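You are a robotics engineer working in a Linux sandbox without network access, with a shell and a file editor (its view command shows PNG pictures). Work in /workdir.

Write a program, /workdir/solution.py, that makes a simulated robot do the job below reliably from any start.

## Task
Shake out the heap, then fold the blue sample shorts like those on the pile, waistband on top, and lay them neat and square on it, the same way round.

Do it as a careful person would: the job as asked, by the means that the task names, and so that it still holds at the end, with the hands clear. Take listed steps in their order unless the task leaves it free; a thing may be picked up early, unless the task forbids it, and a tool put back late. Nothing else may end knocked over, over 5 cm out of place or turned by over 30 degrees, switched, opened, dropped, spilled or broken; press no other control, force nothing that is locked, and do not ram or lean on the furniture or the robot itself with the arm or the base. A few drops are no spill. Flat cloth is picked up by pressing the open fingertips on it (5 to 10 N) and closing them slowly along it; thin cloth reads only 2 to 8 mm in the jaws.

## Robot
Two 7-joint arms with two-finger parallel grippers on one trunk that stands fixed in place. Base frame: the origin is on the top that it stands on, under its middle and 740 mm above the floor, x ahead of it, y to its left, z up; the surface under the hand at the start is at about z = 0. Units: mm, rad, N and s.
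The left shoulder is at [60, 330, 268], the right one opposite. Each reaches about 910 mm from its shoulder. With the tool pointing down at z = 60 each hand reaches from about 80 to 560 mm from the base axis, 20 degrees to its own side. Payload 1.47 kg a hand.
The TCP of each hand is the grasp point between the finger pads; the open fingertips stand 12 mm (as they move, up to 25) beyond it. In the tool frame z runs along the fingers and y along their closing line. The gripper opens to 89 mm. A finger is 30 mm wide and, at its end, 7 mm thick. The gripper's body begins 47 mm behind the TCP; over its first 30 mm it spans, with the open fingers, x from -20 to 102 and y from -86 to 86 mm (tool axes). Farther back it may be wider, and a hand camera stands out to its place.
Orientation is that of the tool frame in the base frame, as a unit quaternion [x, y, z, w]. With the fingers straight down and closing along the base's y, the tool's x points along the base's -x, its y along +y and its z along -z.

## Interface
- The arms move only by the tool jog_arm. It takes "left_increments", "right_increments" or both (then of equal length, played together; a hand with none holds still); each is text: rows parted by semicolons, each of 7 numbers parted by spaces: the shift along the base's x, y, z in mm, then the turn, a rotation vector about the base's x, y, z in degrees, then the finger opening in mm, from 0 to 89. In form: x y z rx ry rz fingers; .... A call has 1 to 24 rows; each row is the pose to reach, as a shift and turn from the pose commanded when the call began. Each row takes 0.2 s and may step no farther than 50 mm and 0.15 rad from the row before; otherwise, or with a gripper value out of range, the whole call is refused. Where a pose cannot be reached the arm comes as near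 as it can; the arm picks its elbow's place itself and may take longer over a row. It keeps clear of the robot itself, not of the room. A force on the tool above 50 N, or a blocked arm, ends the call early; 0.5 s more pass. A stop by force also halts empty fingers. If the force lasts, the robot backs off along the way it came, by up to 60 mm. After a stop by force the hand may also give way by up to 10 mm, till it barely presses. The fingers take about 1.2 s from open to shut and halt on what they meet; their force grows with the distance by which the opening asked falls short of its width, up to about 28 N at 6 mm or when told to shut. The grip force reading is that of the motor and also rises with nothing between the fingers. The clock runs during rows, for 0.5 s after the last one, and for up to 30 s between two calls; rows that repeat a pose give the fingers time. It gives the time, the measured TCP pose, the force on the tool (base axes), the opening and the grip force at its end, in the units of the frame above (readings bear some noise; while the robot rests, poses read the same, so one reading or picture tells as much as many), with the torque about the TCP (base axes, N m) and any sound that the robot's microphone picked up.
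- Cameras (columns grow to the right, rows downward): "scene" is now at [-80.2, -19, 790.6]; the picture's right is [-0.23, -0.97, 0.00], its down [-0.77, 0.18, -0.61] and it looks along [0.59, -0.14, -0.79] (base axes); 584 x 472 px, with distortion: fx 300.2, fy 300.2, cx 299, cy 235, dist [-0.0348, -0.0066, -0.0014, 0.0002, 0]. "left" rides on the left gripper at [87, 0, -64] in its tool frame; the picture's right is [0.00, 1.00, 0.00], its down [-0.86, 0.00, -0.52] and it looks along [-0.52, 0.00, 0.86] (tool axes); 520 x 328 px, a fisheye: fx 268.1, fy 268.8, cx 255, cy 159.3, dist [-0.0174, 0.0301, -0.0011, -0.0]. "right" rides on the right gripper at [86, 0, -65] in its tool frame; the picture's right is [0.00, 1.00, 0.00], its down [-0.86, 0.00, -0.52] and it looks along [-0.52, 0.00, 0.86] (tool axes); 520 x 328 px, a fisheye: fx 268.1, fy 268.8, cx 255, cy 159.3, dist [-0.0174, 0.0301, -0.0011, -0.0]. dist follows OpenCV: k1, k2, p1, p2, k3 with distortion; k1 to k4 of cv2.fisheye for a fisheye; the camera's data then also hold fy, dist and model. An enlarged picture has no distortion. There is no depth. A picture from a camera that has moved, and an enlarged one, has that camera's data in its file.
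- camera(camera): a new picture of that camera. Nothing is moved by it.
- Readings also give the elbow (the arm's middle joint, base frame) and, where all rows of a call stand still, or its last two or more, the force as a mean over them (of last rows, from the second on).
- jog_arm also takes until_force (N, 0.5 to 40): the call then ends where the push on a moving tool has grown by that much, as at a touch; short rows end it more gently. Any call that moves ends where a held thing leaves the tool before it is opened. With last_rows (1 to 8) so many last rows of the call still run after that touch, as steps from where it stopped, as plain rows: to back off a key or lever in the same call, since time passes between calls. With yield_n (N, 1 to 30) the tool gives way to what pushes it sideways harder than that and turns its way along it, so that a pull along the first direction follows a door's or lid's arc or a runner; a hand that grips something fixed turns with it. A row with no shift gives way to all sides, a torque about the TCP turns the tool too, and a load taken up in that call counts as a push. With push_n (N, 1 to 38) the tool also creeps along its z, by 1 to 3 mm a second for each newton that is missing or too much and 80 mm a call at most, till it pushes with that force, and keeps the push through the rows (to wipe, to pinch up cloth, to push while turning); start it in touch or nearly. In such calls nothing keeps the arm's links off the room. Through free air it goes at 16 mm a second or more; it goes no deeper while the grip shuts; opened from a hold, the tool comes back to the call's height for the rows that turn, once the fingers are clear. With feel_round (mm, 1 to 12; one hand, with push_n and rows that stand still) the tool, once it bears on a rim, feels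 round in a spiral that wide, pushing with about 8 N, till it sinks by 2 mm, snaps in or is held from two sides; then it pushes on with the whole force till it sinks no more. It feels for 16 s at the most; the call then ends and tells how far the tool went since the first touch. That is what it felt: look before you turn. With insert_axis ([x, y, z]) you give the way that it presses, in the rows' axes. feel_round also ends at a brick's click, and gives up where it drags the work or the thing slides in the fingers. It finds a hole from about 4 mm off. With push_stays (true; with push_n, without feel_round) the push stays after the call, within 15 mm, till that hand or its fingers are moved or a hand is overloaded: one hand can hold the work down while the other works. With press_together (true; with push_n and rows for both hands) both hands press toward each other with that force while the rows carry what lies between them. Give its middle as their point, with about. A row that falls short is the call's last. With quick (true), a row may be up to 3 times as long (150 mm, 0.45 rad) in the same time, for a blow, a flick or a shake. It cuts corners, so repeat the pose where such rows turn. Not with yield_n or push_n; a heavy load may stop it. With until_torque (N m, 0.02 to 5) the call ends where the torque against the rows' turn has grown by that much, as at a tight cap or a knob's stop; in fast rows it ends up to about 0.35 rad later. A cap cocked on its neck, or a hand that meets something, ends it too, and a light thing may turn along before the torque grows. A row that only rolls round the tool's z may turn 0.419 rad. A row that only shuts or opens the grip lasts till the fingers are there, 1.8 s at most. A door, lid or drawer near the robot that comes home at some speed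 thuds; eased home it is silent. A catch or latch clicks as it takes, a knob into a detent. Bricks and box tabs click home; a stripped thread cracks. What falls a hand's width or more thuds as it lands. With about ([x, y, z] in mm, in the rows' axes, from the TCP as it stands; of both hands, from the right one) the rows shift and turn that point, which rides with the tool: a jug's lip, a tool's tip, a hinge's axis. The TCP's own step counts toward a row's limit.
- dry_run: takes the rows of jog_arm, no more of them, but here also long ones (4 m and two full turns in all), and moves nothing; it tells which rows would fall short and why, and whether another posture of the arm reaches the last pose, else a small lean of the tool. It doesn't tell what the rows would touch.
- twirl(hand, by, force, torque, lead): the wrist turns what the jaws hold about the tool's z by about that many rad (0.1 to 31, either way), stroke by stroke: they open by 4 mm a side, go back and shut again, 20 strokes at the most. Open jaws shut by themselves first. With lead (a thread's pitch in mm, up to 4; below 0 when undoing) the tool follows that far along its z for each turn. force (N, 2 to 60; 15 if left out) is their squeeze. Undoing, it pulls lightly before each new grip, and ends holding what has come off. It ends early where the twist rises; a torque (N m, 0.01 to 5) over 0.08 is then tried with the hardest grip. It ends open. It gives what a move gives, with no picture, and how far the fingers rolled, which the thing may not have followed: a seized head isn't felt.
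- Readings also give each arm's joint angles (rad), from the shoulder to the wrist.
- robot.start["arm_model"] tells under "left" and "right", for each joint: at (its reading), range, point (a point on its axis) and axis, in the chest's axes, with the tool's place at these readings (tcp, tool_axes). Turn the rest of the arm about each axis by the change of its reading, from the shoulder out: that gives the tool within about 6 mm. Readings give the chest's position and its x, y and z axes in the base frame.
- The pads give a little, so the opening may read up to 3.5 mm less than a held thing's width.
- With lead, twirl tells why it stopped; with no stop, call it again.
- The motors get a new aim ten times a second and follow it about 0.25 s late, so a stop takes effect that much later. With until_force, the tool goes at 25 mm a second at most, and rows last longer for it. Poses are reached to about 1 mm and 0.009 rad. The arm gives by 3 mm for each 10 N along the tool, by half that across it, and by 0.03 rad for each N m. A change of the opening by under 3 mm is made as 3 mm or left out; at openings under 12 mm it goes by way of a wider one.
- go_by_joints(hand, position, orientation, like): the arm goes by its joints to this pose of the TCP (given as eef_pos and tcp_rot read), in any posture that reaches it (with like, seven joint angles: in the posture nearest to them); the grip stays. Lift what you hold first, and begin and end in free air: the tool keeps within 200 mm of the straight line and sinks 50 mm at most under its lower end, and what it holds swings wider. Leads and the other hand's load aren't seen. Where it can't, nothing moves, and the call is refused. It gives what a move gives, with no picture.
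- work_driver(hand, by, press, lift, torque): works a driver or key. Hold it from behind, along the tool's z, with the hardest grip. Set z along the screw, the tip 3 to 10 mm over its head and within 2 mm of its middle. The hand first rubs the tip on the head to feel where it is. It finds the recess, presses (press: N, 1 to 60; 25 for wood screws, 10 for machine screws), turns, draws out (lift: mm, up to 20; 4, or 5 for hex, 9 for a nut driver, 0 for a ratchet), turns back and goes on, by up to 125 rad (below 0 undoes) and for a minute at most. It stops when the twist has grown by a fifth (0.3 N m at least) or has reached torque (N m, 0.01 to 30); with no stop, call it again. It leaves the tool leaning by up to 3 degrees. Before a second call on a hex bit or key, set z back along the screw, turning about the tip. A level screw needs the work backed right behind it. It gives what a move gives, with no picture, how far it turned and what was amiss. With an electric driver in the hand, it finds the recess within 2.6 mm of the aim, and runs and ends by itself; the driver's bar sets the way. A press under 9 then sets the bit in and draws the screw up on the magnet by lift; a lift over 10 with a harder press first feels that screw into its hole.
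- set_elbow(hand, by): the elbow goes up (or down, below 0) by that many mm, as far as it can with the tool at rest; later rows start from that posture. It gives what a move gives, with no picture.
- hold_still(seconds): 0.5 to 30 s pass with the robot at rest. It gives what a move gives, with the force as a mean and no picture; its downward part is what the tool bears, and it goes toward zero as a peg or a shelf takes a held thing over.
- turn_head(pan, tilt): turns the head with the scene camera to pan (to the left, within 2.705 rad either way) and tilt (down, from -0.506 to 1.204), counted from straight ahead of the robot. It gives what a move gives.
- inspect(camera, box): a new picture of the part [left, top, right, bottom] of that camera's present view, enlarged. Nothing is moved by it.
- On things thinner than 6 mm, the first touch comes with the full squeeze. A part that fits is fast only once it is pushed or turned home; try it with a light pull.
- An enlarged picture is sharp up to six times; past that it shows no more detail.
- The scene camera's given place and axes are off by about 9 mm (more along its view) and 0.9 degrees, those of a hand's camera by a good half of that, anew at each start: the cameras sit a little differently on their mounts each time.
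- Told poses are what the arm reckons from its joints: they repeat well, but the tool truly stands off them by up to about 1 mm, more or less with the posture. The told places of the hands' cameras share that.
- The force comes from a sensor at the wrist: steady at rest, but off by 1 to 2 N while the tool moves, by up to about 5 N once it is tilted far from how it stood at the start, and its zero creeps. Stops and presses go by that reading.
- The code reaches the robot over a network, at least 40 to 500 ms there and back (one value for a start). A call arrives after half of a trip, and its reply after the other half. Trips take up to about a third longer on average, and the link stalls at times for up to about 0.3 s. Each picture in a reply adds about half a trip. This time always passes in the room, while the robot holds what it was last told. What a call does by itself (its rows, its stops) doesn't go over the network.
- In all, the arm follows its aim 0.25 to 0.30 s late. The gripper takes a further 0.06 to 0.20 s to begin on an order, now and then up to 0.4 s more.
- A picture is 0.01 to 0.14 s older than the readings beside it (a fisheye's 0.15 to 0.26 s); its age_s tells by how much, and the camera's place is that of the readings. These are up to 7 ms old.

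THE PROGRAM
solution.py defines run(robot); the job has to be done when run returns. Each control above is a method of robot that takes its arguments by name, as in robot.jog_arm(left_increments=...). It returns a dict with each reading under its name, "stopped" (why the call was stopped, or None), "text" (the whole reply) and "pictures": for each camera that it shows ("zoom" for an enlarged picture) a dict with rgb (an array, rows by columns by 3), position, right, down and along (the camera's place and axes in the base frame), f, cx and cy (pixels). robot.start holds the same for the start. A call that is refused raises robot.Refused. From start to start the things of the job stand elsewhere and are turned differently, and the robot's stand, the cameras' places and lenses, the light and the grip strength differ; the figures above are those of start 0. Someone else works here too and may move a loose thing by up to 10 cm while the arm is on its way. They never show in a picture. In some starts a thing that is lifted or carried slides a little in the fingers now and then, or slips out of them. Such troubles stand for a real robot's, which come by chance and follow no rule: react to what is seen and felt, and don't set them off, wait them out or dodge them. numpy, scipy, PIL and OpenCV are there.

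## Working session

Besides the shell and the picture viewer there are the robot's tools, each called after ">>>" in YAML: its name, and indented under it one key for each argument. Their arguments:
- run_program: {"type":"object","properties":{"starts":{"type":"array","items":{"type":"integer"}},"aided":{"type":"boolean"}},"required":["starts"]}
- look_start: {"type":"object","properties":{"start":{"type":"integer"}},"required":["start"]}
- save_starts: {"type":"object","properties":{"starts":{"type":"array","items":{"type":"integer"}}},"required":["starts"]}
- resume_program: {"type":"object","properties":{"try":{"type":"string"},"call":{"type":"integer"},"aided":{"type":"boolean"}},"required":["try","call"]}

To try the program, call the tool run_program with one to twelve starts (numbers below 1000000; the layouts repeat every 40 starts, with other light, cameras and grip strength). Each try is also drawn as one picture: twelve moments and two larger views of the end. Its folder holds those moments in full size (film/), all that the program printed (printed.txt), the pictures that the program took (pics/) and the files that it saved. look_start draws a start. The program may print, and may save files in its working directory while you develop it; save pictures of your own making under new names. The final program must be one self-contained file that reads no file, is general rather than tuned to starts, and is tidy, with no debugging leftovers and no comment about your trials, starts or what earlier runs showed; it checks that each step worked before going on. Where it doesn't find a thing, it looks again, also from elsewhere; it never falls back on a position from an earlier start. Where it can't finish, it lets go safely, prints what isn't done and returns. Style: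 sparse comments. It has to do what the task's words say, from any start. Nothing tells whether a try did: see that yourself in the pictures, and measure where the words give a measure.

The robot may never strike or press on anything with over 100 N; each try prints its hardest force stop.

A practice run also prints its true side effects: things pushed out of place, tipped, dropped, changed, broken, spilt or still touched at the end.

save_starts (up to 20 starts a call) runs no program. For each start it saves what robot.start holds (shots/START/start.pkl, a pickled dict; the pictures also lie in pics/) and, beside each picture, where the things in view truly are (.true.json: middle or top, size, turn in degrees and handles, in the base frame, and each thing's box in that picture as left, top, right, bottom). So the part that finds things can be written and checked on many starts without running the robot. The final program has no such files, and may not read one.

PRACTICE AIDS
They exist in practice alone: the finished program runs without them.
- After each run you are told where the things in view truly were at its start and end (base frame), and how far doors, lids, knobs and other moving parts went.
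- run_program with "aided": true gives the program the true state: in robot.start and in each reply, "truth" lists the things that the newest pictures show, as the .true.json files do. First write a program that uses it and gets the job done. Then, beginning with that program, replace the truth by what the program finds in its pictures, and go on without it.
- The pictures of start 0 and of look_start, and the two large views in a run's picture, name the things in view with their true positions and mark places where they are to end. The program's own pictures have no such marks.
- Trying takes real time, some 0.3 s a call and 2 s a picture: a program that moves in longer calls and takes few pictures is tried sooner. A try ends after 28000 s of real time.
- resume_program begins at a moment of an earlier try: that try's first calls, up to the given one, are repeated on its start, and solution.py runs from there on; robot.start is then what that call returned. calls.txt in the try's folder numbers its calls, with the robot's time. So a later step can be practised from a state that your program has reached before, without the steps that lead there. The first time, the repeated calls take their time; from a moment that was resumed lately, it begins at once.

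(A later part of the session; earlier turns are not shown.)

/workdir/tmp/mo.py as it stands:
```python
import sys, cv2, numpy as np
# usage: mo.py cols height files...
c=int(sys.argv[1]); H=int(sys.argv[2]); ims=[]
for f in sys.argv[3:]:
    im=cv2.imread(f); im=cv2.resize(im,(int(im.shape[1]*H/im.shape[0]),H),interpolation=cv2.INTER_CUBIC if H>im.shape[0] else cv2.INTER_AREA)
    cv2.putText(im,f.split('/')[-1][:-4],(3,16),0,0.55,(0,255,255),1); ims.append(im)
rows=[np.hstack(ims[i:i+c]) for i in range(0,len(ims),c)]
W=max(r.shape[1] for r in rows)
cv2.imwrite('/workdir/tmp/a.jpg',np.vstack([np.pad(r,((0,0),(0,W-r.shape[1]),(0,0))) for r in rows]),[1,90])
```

```bash
cd /workdir; cat runs/013_start0/log.txt | cut -c1-190; for d in runs/013*; do grep -E '^[lr] t' $d/log.txt | tail -1 | awk '{print $2,$NF}'; done; python3 tmp/mo.py 6 330 $(for s in 0 1 22 13 39 3; do ls runs/013_start$s/v0[234]*.jpg; done)
```

```text
r t4.8 [ 600. -400.  330.] err [-0. -0.  0.] face 180 [-0.  0.] F [0. 0. 0.] w 88.9 g 0.0 q -0.4 0.2 0.3 1.4 -0.1 1.5 3.1  3s
l t11.7 [560.  20. 190.] err [-0.  0. -0.] face -31 [0. 0.] F [0. 0. 0.] w 88.9 g 0.0 q 0.4 0.4 0.2 1.6 -0.1 1.1 0.1  11s
r t11.7 [ 560. -330.  190.] err [-0.  0.  0.] face 0 [ 0. -0.] F [0. 0. 0.] w 88.9 g 0.1 q -0.1 0.1 0.1 2.0 -0.0 1.0 0.0  11s
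   truth open 0.23 top 105.0 corners [[429, -188, 1], [538, -258, 2], [548, -199, 2], [459, -96, 1]] neck [565.0, -115.0, 4.0]
   truth open 0.23 top 105.0 corners [[429, -188, 1], [538, -258, 2], [548, -199, 2], [459, -96, 1]] neck [565.0, -115.0, 4.0]
l t13.5 [430. 250. 170.] err [-0. -0. -0.] face -12 [ 0. -0.] F [ 0.  0. -0.] w 88.9 g 0.1 q 0.1 -0.2 0.1 2.5 0.0 0.9 -0.0  14s
r t13.5 [ 430. -150.  220.] err [ 0. -0. -0.] face 26 [-0. -0.] F [0. 0. 0.] w 88.9 g 0.1 q 0.1 -0.2 0.3 2.3 0.1 1.1 -0.1  14s
   truth open 0.23 top 105.0 corners [[429, -188, 1], [538, -258, 2], [548, -199, 2], [459, -96, 1]] neck [565.0, -115.0, 4.0]
   truth open 0.23 top 105.0 corners [[429, -188, 1], [538, -258, 2], [548, -199, 2], [459, -96, 1]] neck [565.0, -115.0, 4.0]
l t15.5 [450. 420. 380.] err [ 0. -0.  0.] face 13 [-0.  0.] F [ 0.  0. -0.] w 88.9 g 0.1 q -0.1 -0.3 -0.1 1.9 -0.0 1.5 0.0  17s
r t15.5 [ 640. -440.  380.] err [1. 0. 0.] face -11 [ 3. -1.] F [-0.  0.  0.] w 88.9 g 0.0 q -0.2 0.4 0.0 1.1 -0.0 1.6 0.0  17s
   truth open 0.23 top 105.0 corners [[429, -188, 1], [538, -258, 2], [548, -199, 2], [459, -96, 1]] neck [565.0, -115.0, 4.0]
   truth open 0.23 top 105.0 corners [[429, -188, 1], [538, -258, 2], [548, -199, 2], [459, -96, 1]] neck [565.0, -115.0, 4.0]
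fix [ 3.  4. -2.] [ -1. -11.   2.] 6
table [ 811. -159.    0.] 135.0 789.1311678041874 pile [237. 113.   0.] 151.878392753627 1.332084213239849
   truth open 0.23 top 105.0 corners [[429, -188, 1], [538, -258, 2], [548, -199, 2], [459, -96, 1]] neck [565.0, -115.0, 4.0]
r t18.3 [ 478. -184.   55.] err [-1.  1.  0.] face 19 [-0. -0.] F [-0.  0.  1.] w 49.9 g 0.0 q 0.1 0.2 0.3 2.3 -0.1 0.6 0.1 el-231 27s
r t23.8 [ 477. -183.   56.] err [ 1. -1. -0.] face 19 [-0. -0.] F [-0.  0.  0.] w 3.9 g 4.8 q 0.1 0.2 0.3 2.3 -0.1 0.6 0.1 el-231 62s
arrange 2 None [400. -65.   0.] -90.0
r t26.5 [400. -65. 600.] err [-1. -0.  0.] face 38 [14. 11.] F [-0.  0. -1.] w 3.9 g 4.6 q 0.2 -0.1 0.4 1.1 0.0 1.8 -0.0 el-171 77s
r t29.8 [399. -65. 600.] err [ 0. -0. -0.] face 38 [14. 11.] F [ 0. -0. -2.] w 3.9 g 4.4 q 0.2 -0.1 0.4 1.1 0.0 1.8 -0.0 el-169 96s
r t32.6 [ 400. -455.  130.] err [-1.  1. -0.] face 38 [-0.  0.] F [-0.  0. -0.] w 3.5 g 4.7 q -0.1 -0.2 -0.2 2.6 -0.1 0.8 -1.0 el-120 112s
r t33.5 [ 400. -495.   60.] err [ 1. -1.  0.] face 38 [-0.  0.] F [-0.  0.  0.] w 3.9 g 4.1 q -0.2 0.0 -0.3 2.6 0.0 0.6 -1.1 el-158 117s
r t35.1 [ 401. -496.   60.] err [0. 0. 0.] face 38 [-0. -0.] F [0. 0. 0.] w 49.5 g 0.1 q -0.2 0.0 -0.3 2.6 0.0 0.5 -1.1 el-158 124s
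r t37.0 [ 640. -440.  380.] err [1. 0. 0.] face -11 [ 3. -1.] F [-0.  0. -0.] w 88.5 g 0.1 q -0.1 0.4 -0.2 1.1 0.1 1.6 -0.0 el-239 132s
   truth open 0.27 top 61.0 corners [[338, -377, 2], [415, -347, 1], [479, -315, 15], [367, -345, 48]] neck [502.0, -392.0, 37.0]
l t39.6 [ 455. -294.   70.] err [-1. -0. -0.] face -100 [ -3. -16.] F [ 1.  0. -1.] w 55.0 g 0.1 q 0.7 1.0 0.4 1.0 -0.2 0.9 -0.7 el-596 135s
l t40.6 [ 455. -294.   34.] err [1. 0. 1.] face -100 [ -3. -16.] F [1. 0. 0.] w 55.0 g 0.4 q 0.7 1.1 0.4 1.0 -0.2 0.8 -0.8 el-596 139s
l t45.4 [ 456. -294.   35.] err [ 1. -5. -5.] face -101 [ -3. -17.] F [-0.  0.  8.] w 12.1 g 25.9 q 0.7 1.1 0.4 1.0 -0.2 0.8 -0.8 el-594 171s
arrange 14 None [ 355. -155.    0.] 60.0
l t48.7 [ 355. -155.  600.] err [-1.  1. -9.] face -58 [ 17. -29.] F [ 1.  0. -2.] w 7.4 g 22.2 q 0.6 0.1 0.4 1.1 -0.1 1.4 0.0 el-593 189s
l t51.6 [ 354. -154.  591.] err [-1.  0.  0.] face -59 [ 17. -29.] F [ 1.  0. -1.] w 7.4 g 21.9 q 0.6 0.1 0.4 1.1 -0.0 1.4 0.0 el-593 207s
l t55.1 [550. 183. 130.] err [ 0. -0.  2.] face -59 [ 0. -0.] F [ 0.  0. -1.] w 7.4 g 21.5 q 0.3 0.2 0.0 2.0 -0.0 0.9 -0.7 el-663 223s
   truth open 0.38 top 132.0 corners [[382, -221, 15], [541, 179, 57], [559, 175, 98], [502, 77, 1]] neck [624.0, 133.0, 15.0]
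r t57.3 [ 398. -202.   70.] err [-1.  0.  0.] face 48 [-0. -0.] F [-0.  0. -0.] w 55.0 g 0.1 q 0.2 -0.1 0.1 2.6 0.0 0.6 -0.5 el-170 236s
r t58.3 [ 398. -202.   34.] err [ 1. -0. -0.] face 48 [0. 0.] F [-0.  0.  0.] w 55.0 g 0.1 q 0.2 0.1 0.1 2.6 -0.0 0.4 -0.5 el-199 241s
r t63.6 [ 399. -202.   34.] err [ 2.  1. -7.] face 48 [0. 0.] F [0. 1. 6.] w 3.1 g 27.7 q 0.2 0.1 0.1 2.6 -0.0 0.4 -0.5 el-206 273s
arrange 1 1 [ 685. -125.    0.] 20.0
l t67.0 [286. -51. 460.] err [ 1.  2. -0.] face 20 [-0. -0.] F [ 1. -0. -1.] w 7.0 g 20.4 q 0.6 -0.0 0.5 1.4 0.0 1.8 1.4 el-590 294s
r t67.0 [ 426. -438.  460.] err [-2. -1. -4.] face 20 [-0. -0.] F [-0.  1. -1.] w 3.1 g 27.4 q -0.1 -0.2 -0.2 1.6 -0.0 1.8 -0.6 el-116 294s
l t68.6 [278. -25. 460.] err [-0. -1. -0.] face 20 [-0. -0.] F [ 1. -2. -1.] w 7.4 g 20.7 q 0.5 -0.1 0.4 1.5 0.1 1.8 1.3 el-586 301s
r t68.6 [ 433. -463.  456.] err [-1. -0. -0.] face 20 [-0.  0.] F [-1.  2. -1.] w 3.1 g 28.2 q -0.1 -0.2 -0.2 1.6 -0.0 1.8 -0.7 el-124 301s
l t69.4 [278. -29. 460.] err [-1. -1. -0.] face 20 [-0. -0.] F [ 2. -2. -1.] w 7.4 g 21.3 q 0.5 -0.1 0.4 1.5 0.0 1.8 1.3 el-586 305s
r t69.4 [ 434. -460.  460.] err [0. 0. 1.] face 20 [-0. -0.] F [-1.  2. -1.] w 3.1 g 27.4 q -0.1 -0.2 -0.2 1.6 -0.0 1.8 -0.7 el-126 305s
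l t71.0 [277. -30. 460.] err [-32. -12. -69.] face 19 [-1.  0.] F [-0. -3. -3.] w 7.0 g 21.0 q 0.6 -0.2 0.4 1.8 0.1 1.6 1.4 el-581 317s
r t71.0 [ 435. -460.  461.] err [-29. -12. -69.] face 20 [-1.  0.] F [-0.  2. -1.] w 3.1 g 27.9 q -0.1 -0.3 -0.2 1.9 -0.1 1.6 -0.7 el-98 317s
    ['the right forearm leant on something, up to 28 N', 'stopped in row 4 (right hand): the arm was blocked (forearm on something outside); the commanded pose is now the measured one']
l t74.7 [627.  35.  32.] err [ 4. -1. 10.] face 56 [0. 0.] F [-2.  2. 12.] w 7.4 g 21.6 q 0.4 0.8 0.1 1.4 -0.1 0.9 1.5 el-684 342s
r t74.7 [ 743. -285.   32.] err [-0. -1.  1.] face -15 [ 0. -0.] F [-0.  0.  0.] w 3.1 g 27.6 q 0.2 1.0 -0.2 1.1 0.2 1.0 0.3 el-354 342s
    ['the right forearm leant on something, up to 35 N']
l t78.5 [631.  34.  42.] err [3. 0. 4.] face 55 [0. 0.] F [ 1.  1. -0.] w 49.9 g 0.0 q 0.4 0.8 0.1 1.4 -0.0 0.9 1.5 el-684 363s
r t78.5 [ 743. -286.   33.] err [ 0.  1. -1.] face -15 [ 0. -0.] F [-0.  0. -0.] w 49.5 g 0.1 q 0.2 1.0 -0.2 1.1 0.2 1.0 0.3 el-354 363s
l t81.2 [450. 420. 380.] err [ -7.   0. -14.] face 13 [-0.  0.] F [ 0.  0. -0.] w 88.9 g 0.0 q 0.0 -0.3 -0.2 1.9 -0.1 1.5 0.1 el-588 375s
r t81.2 [ 640. -440.  380.] err [-0.  0.  1.] face -11 [ 3. -0.] F [-0.  0. -0.] w 88.5 g 0.1 q -0.0 0.4 -0.2 1.1 0.1 1.6 -0.1 el-242 375s
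   truth open 0.38 top 53.0 corners [[747, -308, -86], [688, 32, -42], [613, 56, -75], [487, -109, 4]] neck [583.0, 16.0, 2.0]
t81.2 375s
t77.1 354s
t37.0 137s
t90.3 405s
t45.7 153s
t84.6 361sls: cannot access 'runs/013_start13/v0[234]*.jpg': No such file or directory
ls: cannot access 'runs/013_start3/v0[234]*.jpg': No such file or directory
```

View /workdir/tmp/a.jpg

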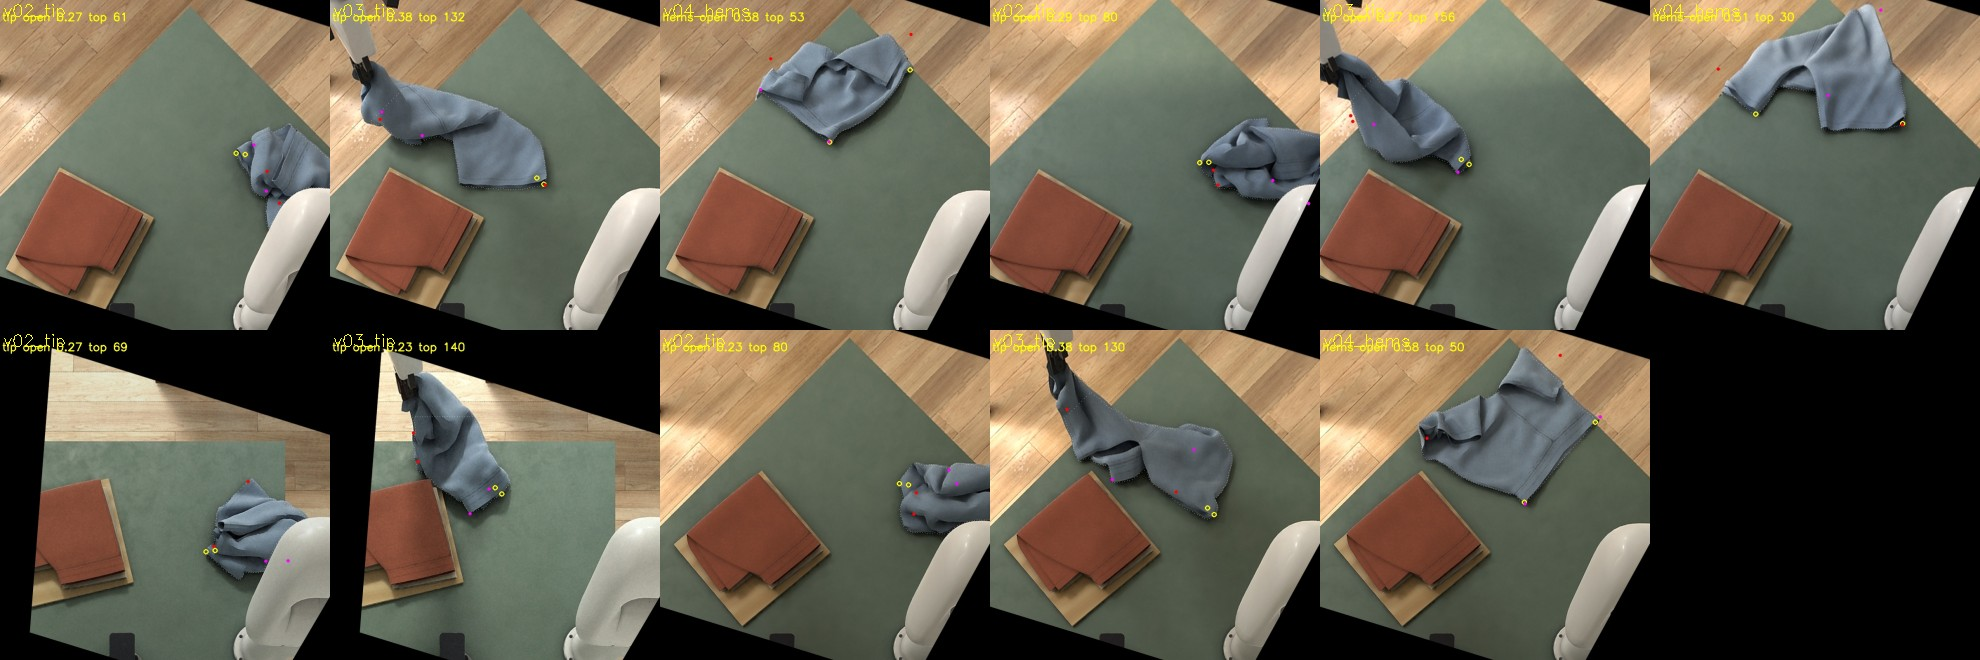

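View /workdir/runs/013_start39/film.png

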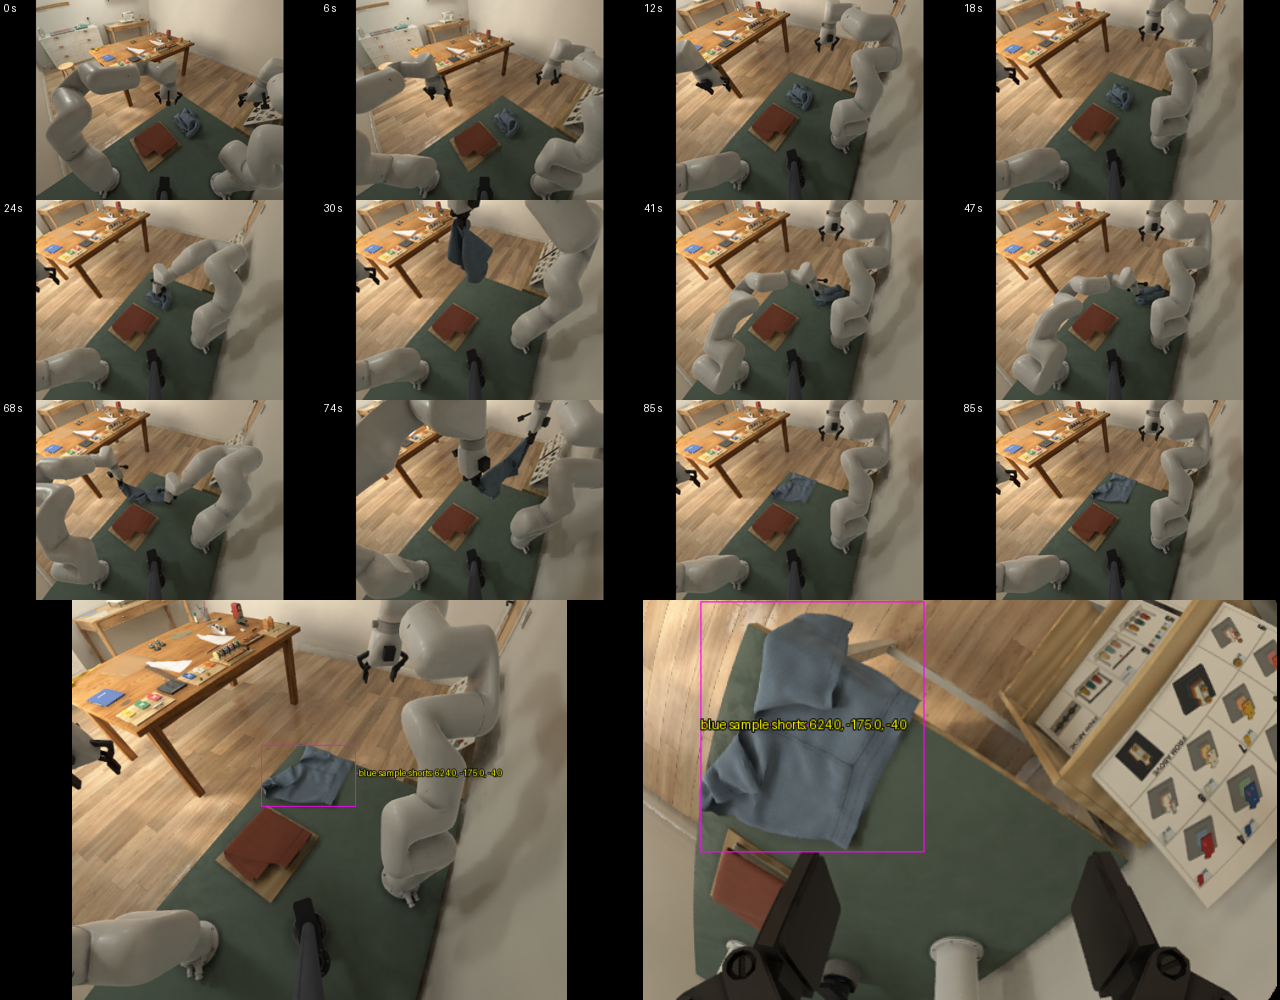

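```bash
cd /workdir; for s in 1 22 39 13 3; do echo == $s; grep -vE '^[lr] t1?[0-9]\.' runs/013_start$s/log.txt | grep -vE 'open 0.2[34] top (105|89)' | sed -E 's/ face.* w / w /; s/ q .* el/ el/; s/err \[[^]]*\]//' | cut -c1-140 | grep -E "truth|\[.[a-z]|el-1[0-3]|el-[0-9][0-9] " ; done
```

```text
== 1
r t24.2 [430. -95. 600.]  w 4.0 g 27.8 el-129 67s
r t27.1 [431. -95. 598.]  w 4.0 g 27.9 el-65 83s
    ['the right forearm leant on something, up to 53 N', 'stopped in row 4 (right hand): the arm was blocked (forearm on something outside);
r t29.7 [ 430. -485.  130.]  w 4.0 g 27.8 el-123 99s
   truth open 0.29 top 80.0 corners [[418, -241, 1], [382, -252, 6], [337, -472, 26], [393, -385, 18]] neck [436.0, -495.0, 57.0]
   truth open 0.27 top 156.0 corners [[550, 226, 113], [536, 221, 87], [413, -34, 11], [529, 170, 1]] neck [461.0, 32.0, 2.0]
r t62.1 [ 435. -335.  460.]  w 5.3 g 27.8 el-118 268s
r t66.1 [ 461. -420.  454.]  w 5.5 g 28.0 el-134 290s
    ["stopped in row 9 (left hand): the force on the tool changed by as much as was asked; the commanded pose now lies on the row's line, as
r t66.9 [ 460. -402.  460.]  w 5.3 g 27.8 el-139 295s
r t70.0 [ 460. -402.  460.]  w 5.3 g 27.8 el-137 314s
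    ['the right forearm leant on something, up to 22 N']
   truth open 0.51 top 30.0 corners [[663, 135, -73], [528, -311, 19], [806, -259, -47], [599, -131, 7]] neck [706.0, -223.0, 5.0]
== 22
   truth open 0.27 top 69.0 corners [[463, -301, 2], [306, -218, 2], [270, -344, 2], [271, -398, -41]] neck [256.0, -400.0, -24.0]
   truth open 0.23 top 140.0 corners [[511, 87, 1], [581, 98, 82], [385, -39, 11], [445, -85, 2]] neck [471.0, -133.0, 4.0]
r t74.0 [ 306. -309.  460.]  w 7.3 g 25.2 el-127 316s
r t76.8 [ 343. -419.  455.]  w 7.6 g 25.4 el-136 331s
    ["stopped in row 5 (left hand): the force on the tool changed by as much as was asked; the commanded pose now lies on the row's line, as
r t77.7 [ 318. -343.  460.]  w 7.6 g 24.7 el-137 337s
r t80.1 [ 318. -344.  460.]  w 7.6 g 25.0 el-136 354s
   truth open 0.47 top -680.0 corners [[776, -129, -737], [717, -39, -738], [499, 213, -738], [494, 55, -737]] neck [468.0, 121.0, -739.0]
== 39
   truth open 0.23 top 80.0 corners [[384, -315, 2], [436, -321, 2], [491, -400, 2], [458, -419, 3]] neck [491.0, -524.0, -4.0]
   truth open 0.38 top 130.0 corners [[438, -151, 1], [638, 114, 86], [468, 4, 3], [540, -194, 2]] neck [557.0, -105.0, 1.0]
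r t71.0 [ 455. -464.  460.]  w 6.8 g 13.9 el-137 289s
    ["stopped in row 3 (right hand): the force on the tool changed by as much as was asked; the commanded pose now lies on the row's line, a
   truth open 0.58 top 50.0 corners [[769, -282, -127], [568, 41, 5], [409, -197, 9], [620, -379, -29]] neck [527.0, -296.0, 2.0]
== 13
r t31.3 [ 310. -410.  130.]  w 7.5 g 15.4 el-124 106s
   truth open 0.48 top -661.0 corners [[457, -691, -735], [304, -597, -729], [193, -398, -737], [423, -376, -735]] neck [281.0, -362.0, -738
== 3
r t39.4 [ 310. -410.  130.]  w 4.0 g 24.9 el-125 118s
   truth open 0.23 top -640.0 corners [[219, -606, -726], [281, -531, -724], [310, -516, -716], [332, -542, -726]] neck [388.0, -414.0, -732
```

```bash
cd /workdir; ls; ls runs | tail -5; cat build.sh; wc -l src/*; cat src/a_geom.py src/dev.py src/b_vision.py
```

```text
__pycache__
build.sh
pics
runs
shots
solution.py
src
start0
tmp
013_start1
013_start13
013_start22
013_start3
013_start39
#!/bin/bash
# usage: build.sh [extra files...]  (dev build)
cd /workdir; cat src/a_geom.py src/dev.py src/b_vision.py src/c_motion.py src/d_room.py src/e_job.py "$@" > solution.py; python3 -m py_compile solution.py
   62 src/a_geom.py
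  221 src/b_vision.py
  185 src/c_motion.py
   51 src/d_room.py
   42 src/dev.py
  135 src/e_job.py
  696 total
"""Shake out the blue shorts, fold them like those on the pile and lay them on it."""
import cv2
import numpy as np
from scipy.ndimage import map_coordinates
from scipy.optimize import least_squares, minimize
from scipy.spatial.transform import Rotation as Rot

HANDS = ('left', 'right')
SIDES = (('left', 1), ('right', -1))
OTHER = {'left': 'right', 'right': 'left'}
SHOULDER = {'left': np.array([60., 330., 268.]), 'right': np.array([60., -330., 268.])}
UP = np.array([0., 0., 1.])


class Retry(Exception):
    """A step did not work; the garment has to be taken up again."""


def unit(v):
    v = np.asarray(v, float)
    return v / (np.linalg.norm(v) + 1e-9)


def at(p, z):
    return np.array([p[0], p[1], z], float)


def gap(p, q):
    return float(np.hypot(p[0] - q[0], p[1] - q[1]))


def heading(v):
    return float(np.degrees(np.arctan2(v[1], v[0])))


def way(degrees):
    return np.array([np.cos(np.radians(degrees)), np.sin(np.radians(degrees)), 0.])


def wrap(angle, period=360):
    return (angle + period / 2) % period - period / 2


def bearing(hand, p):
    return heading(at(p, 0) - SHOULDER[hand])


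class Frame:
    """A level frame on the table."""

    def __init__(self, origin, yaw):
        self.origin, self.yaw = at(origin, 0), float(yaw)
        self.x, self.y = way(yaw), way(yaw + 90)

    def point(self, x, y, z=0.):
        return self.origin + x * self.x + y * self.y + z * UP

    def world(self, xy, z=0.):
        return self.origin + np.asarray(xy, float) @ np.array([self.x, self.y]) + z * UP

    def local(self, p):
        return (np.asarray(p, float)[..., :2] - self.origin[:2]) @ np.array([self.x[:2], self.y[:2]]).T


import time as _time
np.set_printoptions(precision=0, suppress=True, linewidth=250)
_T0 = _time.time()
_N = [0]
_TRUTH = [None]
def log(*a):
    with open('log.txt', 'a') as f: print(*a, file=f)
def log_truth(r):
    for t in r.get('truth', []):
        if 'blue' in t['name']:
            _TRUTH[0] = t
            log('   truth', 'open', t.get('lies_open'), 'top', t.get('top_z'), 'corners', np.array(t['own_corners']).astype(int).tolist(), 'neck', t.get('neck'))
def log_jog(a, goals):
    r = a.last
    for h, (p, q, w) in goals.items():
        f, l = a.stance(h)
        log(h[0], 't%.1f' % r['clock'], p, 'err', a.position(h) - p, 'face', round(f), l[:2], 'F', a.force(h), 'w', a.width(h), 'g', r[h + '_grip_force'],
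            'q', ' '.join('%.1f' % v for v in r[h + '_joint angles']), 'el%d' % (a.table.local(r[h + '_elbow'])[1] - a.table.wall) if a.table else '', '%ds' % (_time.time() - _T0))
    ex = [l for l in r['text'].split('\n') if not l.startswith(('left_', 'right_', 'chest', 'head', 'clock', 'left joints', 'right joints', 'stops so', 'hardest', 'truth'))]
    if ex: log('   ', str(ex)[:300])
def snap(cam, name, mask=None, marks=(), lines=(), z=5, centre=(430, -100), half=400):
    res = 1.0
    xy = np.stack(np.mgrid[half:-half:-res, half:-half:-res], -1) + centre
    im = sample(cam, cam['rgb'], np.dstack([xy, np.full(xy.shape[:2], z)]))[..., ::-1]
    im = np.clip(im * 150 / max(60, np.percentile(im[im > 0], 80)), 0, 255).astype(np.uint8).copy()
    px = lambda p: (int((centre[1] + half - p[1]) / res), int((centre[0] + half - p[0]) / res))
    if mask is not None and mask.any():
        for p in outline(mask)[::3]: cv2.circle(im, px(p), 0, (255, 255, 255))
    for p in marks: cv2.circle(im, px(p), 5, (0, 255, 255), 2)
    for l in lines: cv2.polylines(im, [np.array([px(p) for p in l])], True, (0, 255, 0), 1)
    t = _TRUTH[0]
    if t:
        for i, p in enumerate(t['own_corners']): cv2.circle(im, px(p), 4, (0, 0, 255) if i < 2 else (255, 0, 255), -1)
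        name_ = '%s open %.2f top %d' % (name, t['lies_open'], t['top_z'])
    else: name_ = name
    cv2.putText(im, name_, (5, 50), 0, 0.9, (0, 255, 255), 2)
    _N[0] += 1
    cv2.imwrite('v%02d_%s.jpg' % (_N[0], name), im)
    import pickle
    pickle.dump({**cam, 'rgb': cv2.imencode('.png', cam['rgb'])[1], 'truth': t}, open('v%02d_%s.pkl' % (_N[0], name), 'wb'))


# ---------------------------------------------------------------- seeing

CELL = 2.0
MAP_LOW = np.array([-200., -700.])
MAP_XY = np.stack(np.mgrid[:560, :650], -1) * CELL + MAP_LOW


def project(cam, points):
    d = np.asarray(points, float) - cam['position']
    x, y, z = (d @ cam[axis] for axis in ('right', 'down', 'along'))
    k = cam.get('dist')
    if cam.get('model') == 'fisheye':
        r = np.hypot(x, y) + 1e-9
        t = np.arctan2(r, z)
        bent = t * np.polyval([*k[3::-1], 1], t * t) / r
        a, b, seen = x * bent, y * bent, t < 1.3
    else:
        a, b = x / np.maximum(z, 1), y / np.maximum(z, 1)
        r2 = a * a + b * b
        seen = (z > 1) & (r2 < 3)
        if k is not None:
            g = 1 + r2 * (k[0] + r2 * (k[1] + r2 * k[4]))
            a, b = (a * g + 2 * k[2] * a * b + k[3] * (r2 + 2 * a * a),
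                    b * g + 2 * k[3] * a * b + k[2] * (r2 + 2 * b * b))
    uv = np.stack([cam['f'] * a + cam['cx'], cam.get('fy', cam['f']) * b + cam['cy']], -1)
    return np.where(seen[..., None], uv, -1e4)


def sample(cam, image, points, outside=0.):
    """The image's values at a 2-d array of points in space."""
    uv = project(cam, points).astype(np.float32)
    return cv2.remap(image.astype(np.float32), uv[..., 0], uv[..., 1], cv2.INTER_LINEAR,
                     borderValue=(outside,) * 4)


def from_above(cam, mask, z):
    return sample(cam, mask, np.dstack([MAP_XY, np.full(MAP_XY.shape[:2], z)])) > 0.5


def remounted(cam, fix):
    """The camera turned by fix[:3] (rad) and shifted by fix[3:]."""
    turn = Rot.from_rotvec(fix[:3])
    axes = {axis: turn.apply(np.array(cam[axis], float)) for axis in ('right', 'down', 'along')}
    return {**cam, **axes, 'position': cam['position'] + fix[3:]}


def chroma(cam):
    rgb = cv2.GaussianBlur(cam['rgb'].astype(np.float32), (0, 0), 1.0) + 3
    return np.log(rgb[..., [0, 2]] / rgb[..., [1]])


def table_colour(cam):
    near = np.stack(np.mgrid[-50:400:5, -250:200:5, 0:1], -1)[:, :, 0]
    values = sample(cam, chroma(cam), near, np.nan).reshape(-1, 2)
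    values = values[np.isfinite(values).all(1) & (values.sum(1) < -0.08) & (values[:, 0] < 0.03)]
    return np.median(values, 0)


def colours(cam, tint):
    """Masks of blue cloth, bare table and red cloth, told by their hue relative to the table's."""
    red, blue = np.moveaxis(chroma(cam) - tint, -1, 0)
    cool = red < 0.06
    return cool & (blue > 0.115), cool & (blue <= 0.115), (red > 0.45) & (blue > -0.27)


def disc(radius):
    n = 2 * int(round(radius / CELL)) + 1
    return cv2.getStructuringElement(cv2.MORPH_ELLIPSE, (n, n))


def largest(mask):
    mask = cv2.morphologyEx(mask.astype(np.uint8), cv2.MORPH_OPEN, disc(2))
    mask = cv2.morphologyEx(mask, cv2.MORPH_CLOSE, disc(4))
    count, labels, stats, _ = cv2.connectedComponentsWithStats(mask)
    return labels == 1 + np.argmax(stats[1:, 4]) if count > 1 else mask > 0


def outline(mask):
    """The outer contour, anticlockwise from above, in the base frame."""
    contours, _ = cv2.findContours(mask.astype(np.uint8), cv2.RETR_EXTERNAL, cv2.CHAIN_APPROX_NONE)
    return max(contours, key=cv2.contourArea)[:, 0, ::-1] * CELL + MAP_LOW


def depth_map(mask):
    """Distance to the mask's edge in mm, positive inside."""
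    inside, outside = (cv2.distanceTransform(m.astype(np.uint8), cv2.DIST_L2, 5) for m in (mask, ~mask))
    return (inside - outside - np.where(mask, 0.5, -0.5)) * CELL


def lookup(image, points, cell=CELL):
    ij = (np.asarray(points)[..., :2] - MAP_LOW) / cell
    return map_coordinates(image, ij.reshape(-1, 2).T, float, order=1, mode='nearest').reshape(ij.shape[:-1])


def finger_offset(cam, position, rotation, width):
    """How far, in pixels, the dark fingertips lie from where the camera's data put them."""
    def fingers(back, grow):
        image = np.zeros(cam['rgb'].shape[:2], np.uint8)
        for side in (-1, 1):
            box = [(x, side * y, z) for x in (-15 - grow, 15 + grow) for z in (back, 12 + grow)
                   for y in (width / 2 - grow, width / 2 + 7 + grow)]
            uv = project(cam, position + rotation.apply(box))
            cv2.fillConvexPoly(image, cv2.convexHull((uv * 16).astype(np.int32)), 1, shift=4)
        return image > 0

    inside = fingers(-8, 0)
    around = fingers(0, 4) & ~fingers(-30, 0)
    if not inside.any() or not around.any():
        return None
    kernel = (around / around.sum() - inside / inside.sum()).astype(np.float32)
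    rows, cols = np.nonzero(kernel)
    top, left = rows.min(), cols.min()
    grey = cv2.GaussianBlur(cam['rgb'].max(-1).astype(np.float32), (0, 0), 1)
    light = np.clip(grey / np.percentile(grey, 2), 1.5, 3)
    score = cv2.matchTemplate(light, kernel[top:rows.max() + 1, left:cols.max() + 1], cv2.TM_CCORR)
    row, col = np.unravel_index(np.argmax(score), score.shape)
    return np.array([col - left, row - top], float) if score[row, col] > 0.6 else None


def mount_error(sightings):
    """The turn and shift of the head camera that best explain where known points were seen."""
    def misfit(fix):
        errors = [(project(remounted(cam, fix), p) - uv) * np.linalg.norm(p - cam['position']) / cam['f']
                  for cam, p, uv in sightings]
        return np.concatenate([*errors, fix[:3] / 0.016, fix[3:] / 9])

    fix = np.zeros(6)
    for loss in ('soft_l1', 'cauchy'):
        fix = least_squares(misfit, fix, loss=loss, f_scale=2, x_scale=[0.01] * 3 + [10] * 3).x
    return fix


class Table(Frame):
    """Origin at the far right corner, x along the far edge, y toward the wall behind."""

    def __init__(self, top):
        edge = outline(top)

        def fit(yaw):
            xy = Frame((0, 0), yaw).local(edge)
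            low = np.percentile(xy, 3, axis=0)
            return (np.abs(xy - low) < 3).sum(), yaw, low

        _, yaw, low = max(map(fit, np.arange(60, 165, 0.5)), key=lambda found: found[0])
        super().__init__(Frame((0, 0), yaw).world(low), yaw)
        self.wall = self.local(edge)[:, 1].max()


# Outline of folded shorts seen from above: x toward the side seams, y toward the waistband.
FOLDED = np.array([(-124, -109), (97, -109), (113, -82), (124, 46), (108, 48), (108, 57), (41, 59),
                   (28, 81), (28, 113), (-127, 113)], float)


def along_polygon(corners, step=6):
    ends = np.roll(corners, -1, 0)
    return np.concatenate([np.linspace(a, b, max(1, int(gap(a, b) / step)), endpoint=False)
                           for a, b in zip(corners, ends)])


def fit_folded(mask):
    """The frame in which the mask best matches folded shorts, and the mean misfit in mm."""
    depth = np.minimum(np.abs(depth_map(mask)), 20)
    edge = along_polygon(FOLDED)
    middle = MAP_XY[mask].mean(0)

    def misfit(pose):
        return float(lookup(depth, Frame(pose[:2], pose[2]).world(edge)).mean())

    poses = [(*(middle - Frame((0, 0), yaw).point(-20, -8)[:2]), yaw) for yaw in range(0, 360, 4)]
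    pose = np.array(min(poses, key=misfit))
    best = minimize(misfit, pose, method='Nelder-Mead',
                    options={'initial_simplex': np.vstack([pose, pose + np.diag([5, 5, 3])])})
    return Frame(best.x[:2], best.x[2]), best.fun


def corner_toward(mask, direction):
    """The mask's farthest point in a direction, and the way into the cloth from there."""
    edge = outline(mask)
    reach = edge @ direction[:2]
    tip = edge[np.argmax(reach)]
    tip = edge[(reach > reach.max() - 3) & (np.linalg.norm(edge - tip, axis=1) < 15)].mean(0)
    return at(tip, 0), inward(mask, tip)


def inward(mask, tip):
    cloth = MAP_XY[mask]
    return unit(at(cloth[np.linalg.norm(cloth - tip[:2], axis=1) < 45].mean(0) - tip[:2], 0))


class Eye:
    """The head camera, held in one pose and corrected by where it sees the robot's own fingers."""

    def __init__(self, robot):
        self.robot, self.fix, self.sightings = robot, np.zeros(6), []
        robot.turn_head(pan=-0.3, tilt=0.98)
        self.told = robot.camera(camera='scene')['pictures']['scene']
        self.tint = table_colour(self.told)

    def whole(self):
        return remounted(self.robot.camera(camera='scene')['pictures']['scene'], self.fix)

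    def close_up(self, points):
        uv = project(remounted(self.told, self.fix), points)
        size = np.array(self.told['rgb'].shape[1::-1]) - 1
        low, high = np.clip(uv.min(0), 0, size - 40), np.clip(uv.max(0), 40, size)
        reply = self.robot.inspect(camera='scene', box=[int(v) for v in (*low, *high)])
        log_truth(reply)  # DEV
        return remounted(reply['pictures']['zoom'], self.fix)

    def sight_fingers(self, position, rotation, width):
        across, down = self.told['right'], self.told['down']
        cam = self.close_up([position - 110 * across - 90 * down, position + 110 * across + 90 * down])
        offset = finger_offset(cam, position, rotation, width)
        if offset is not None:
            tips = position + rotation.apply([0, 0, 6])
            self.sightings.append((cam, tips, project(cam, tips) + offset))

    def calibrate(self):
        self.fix = mount_error(self.sightings)
```

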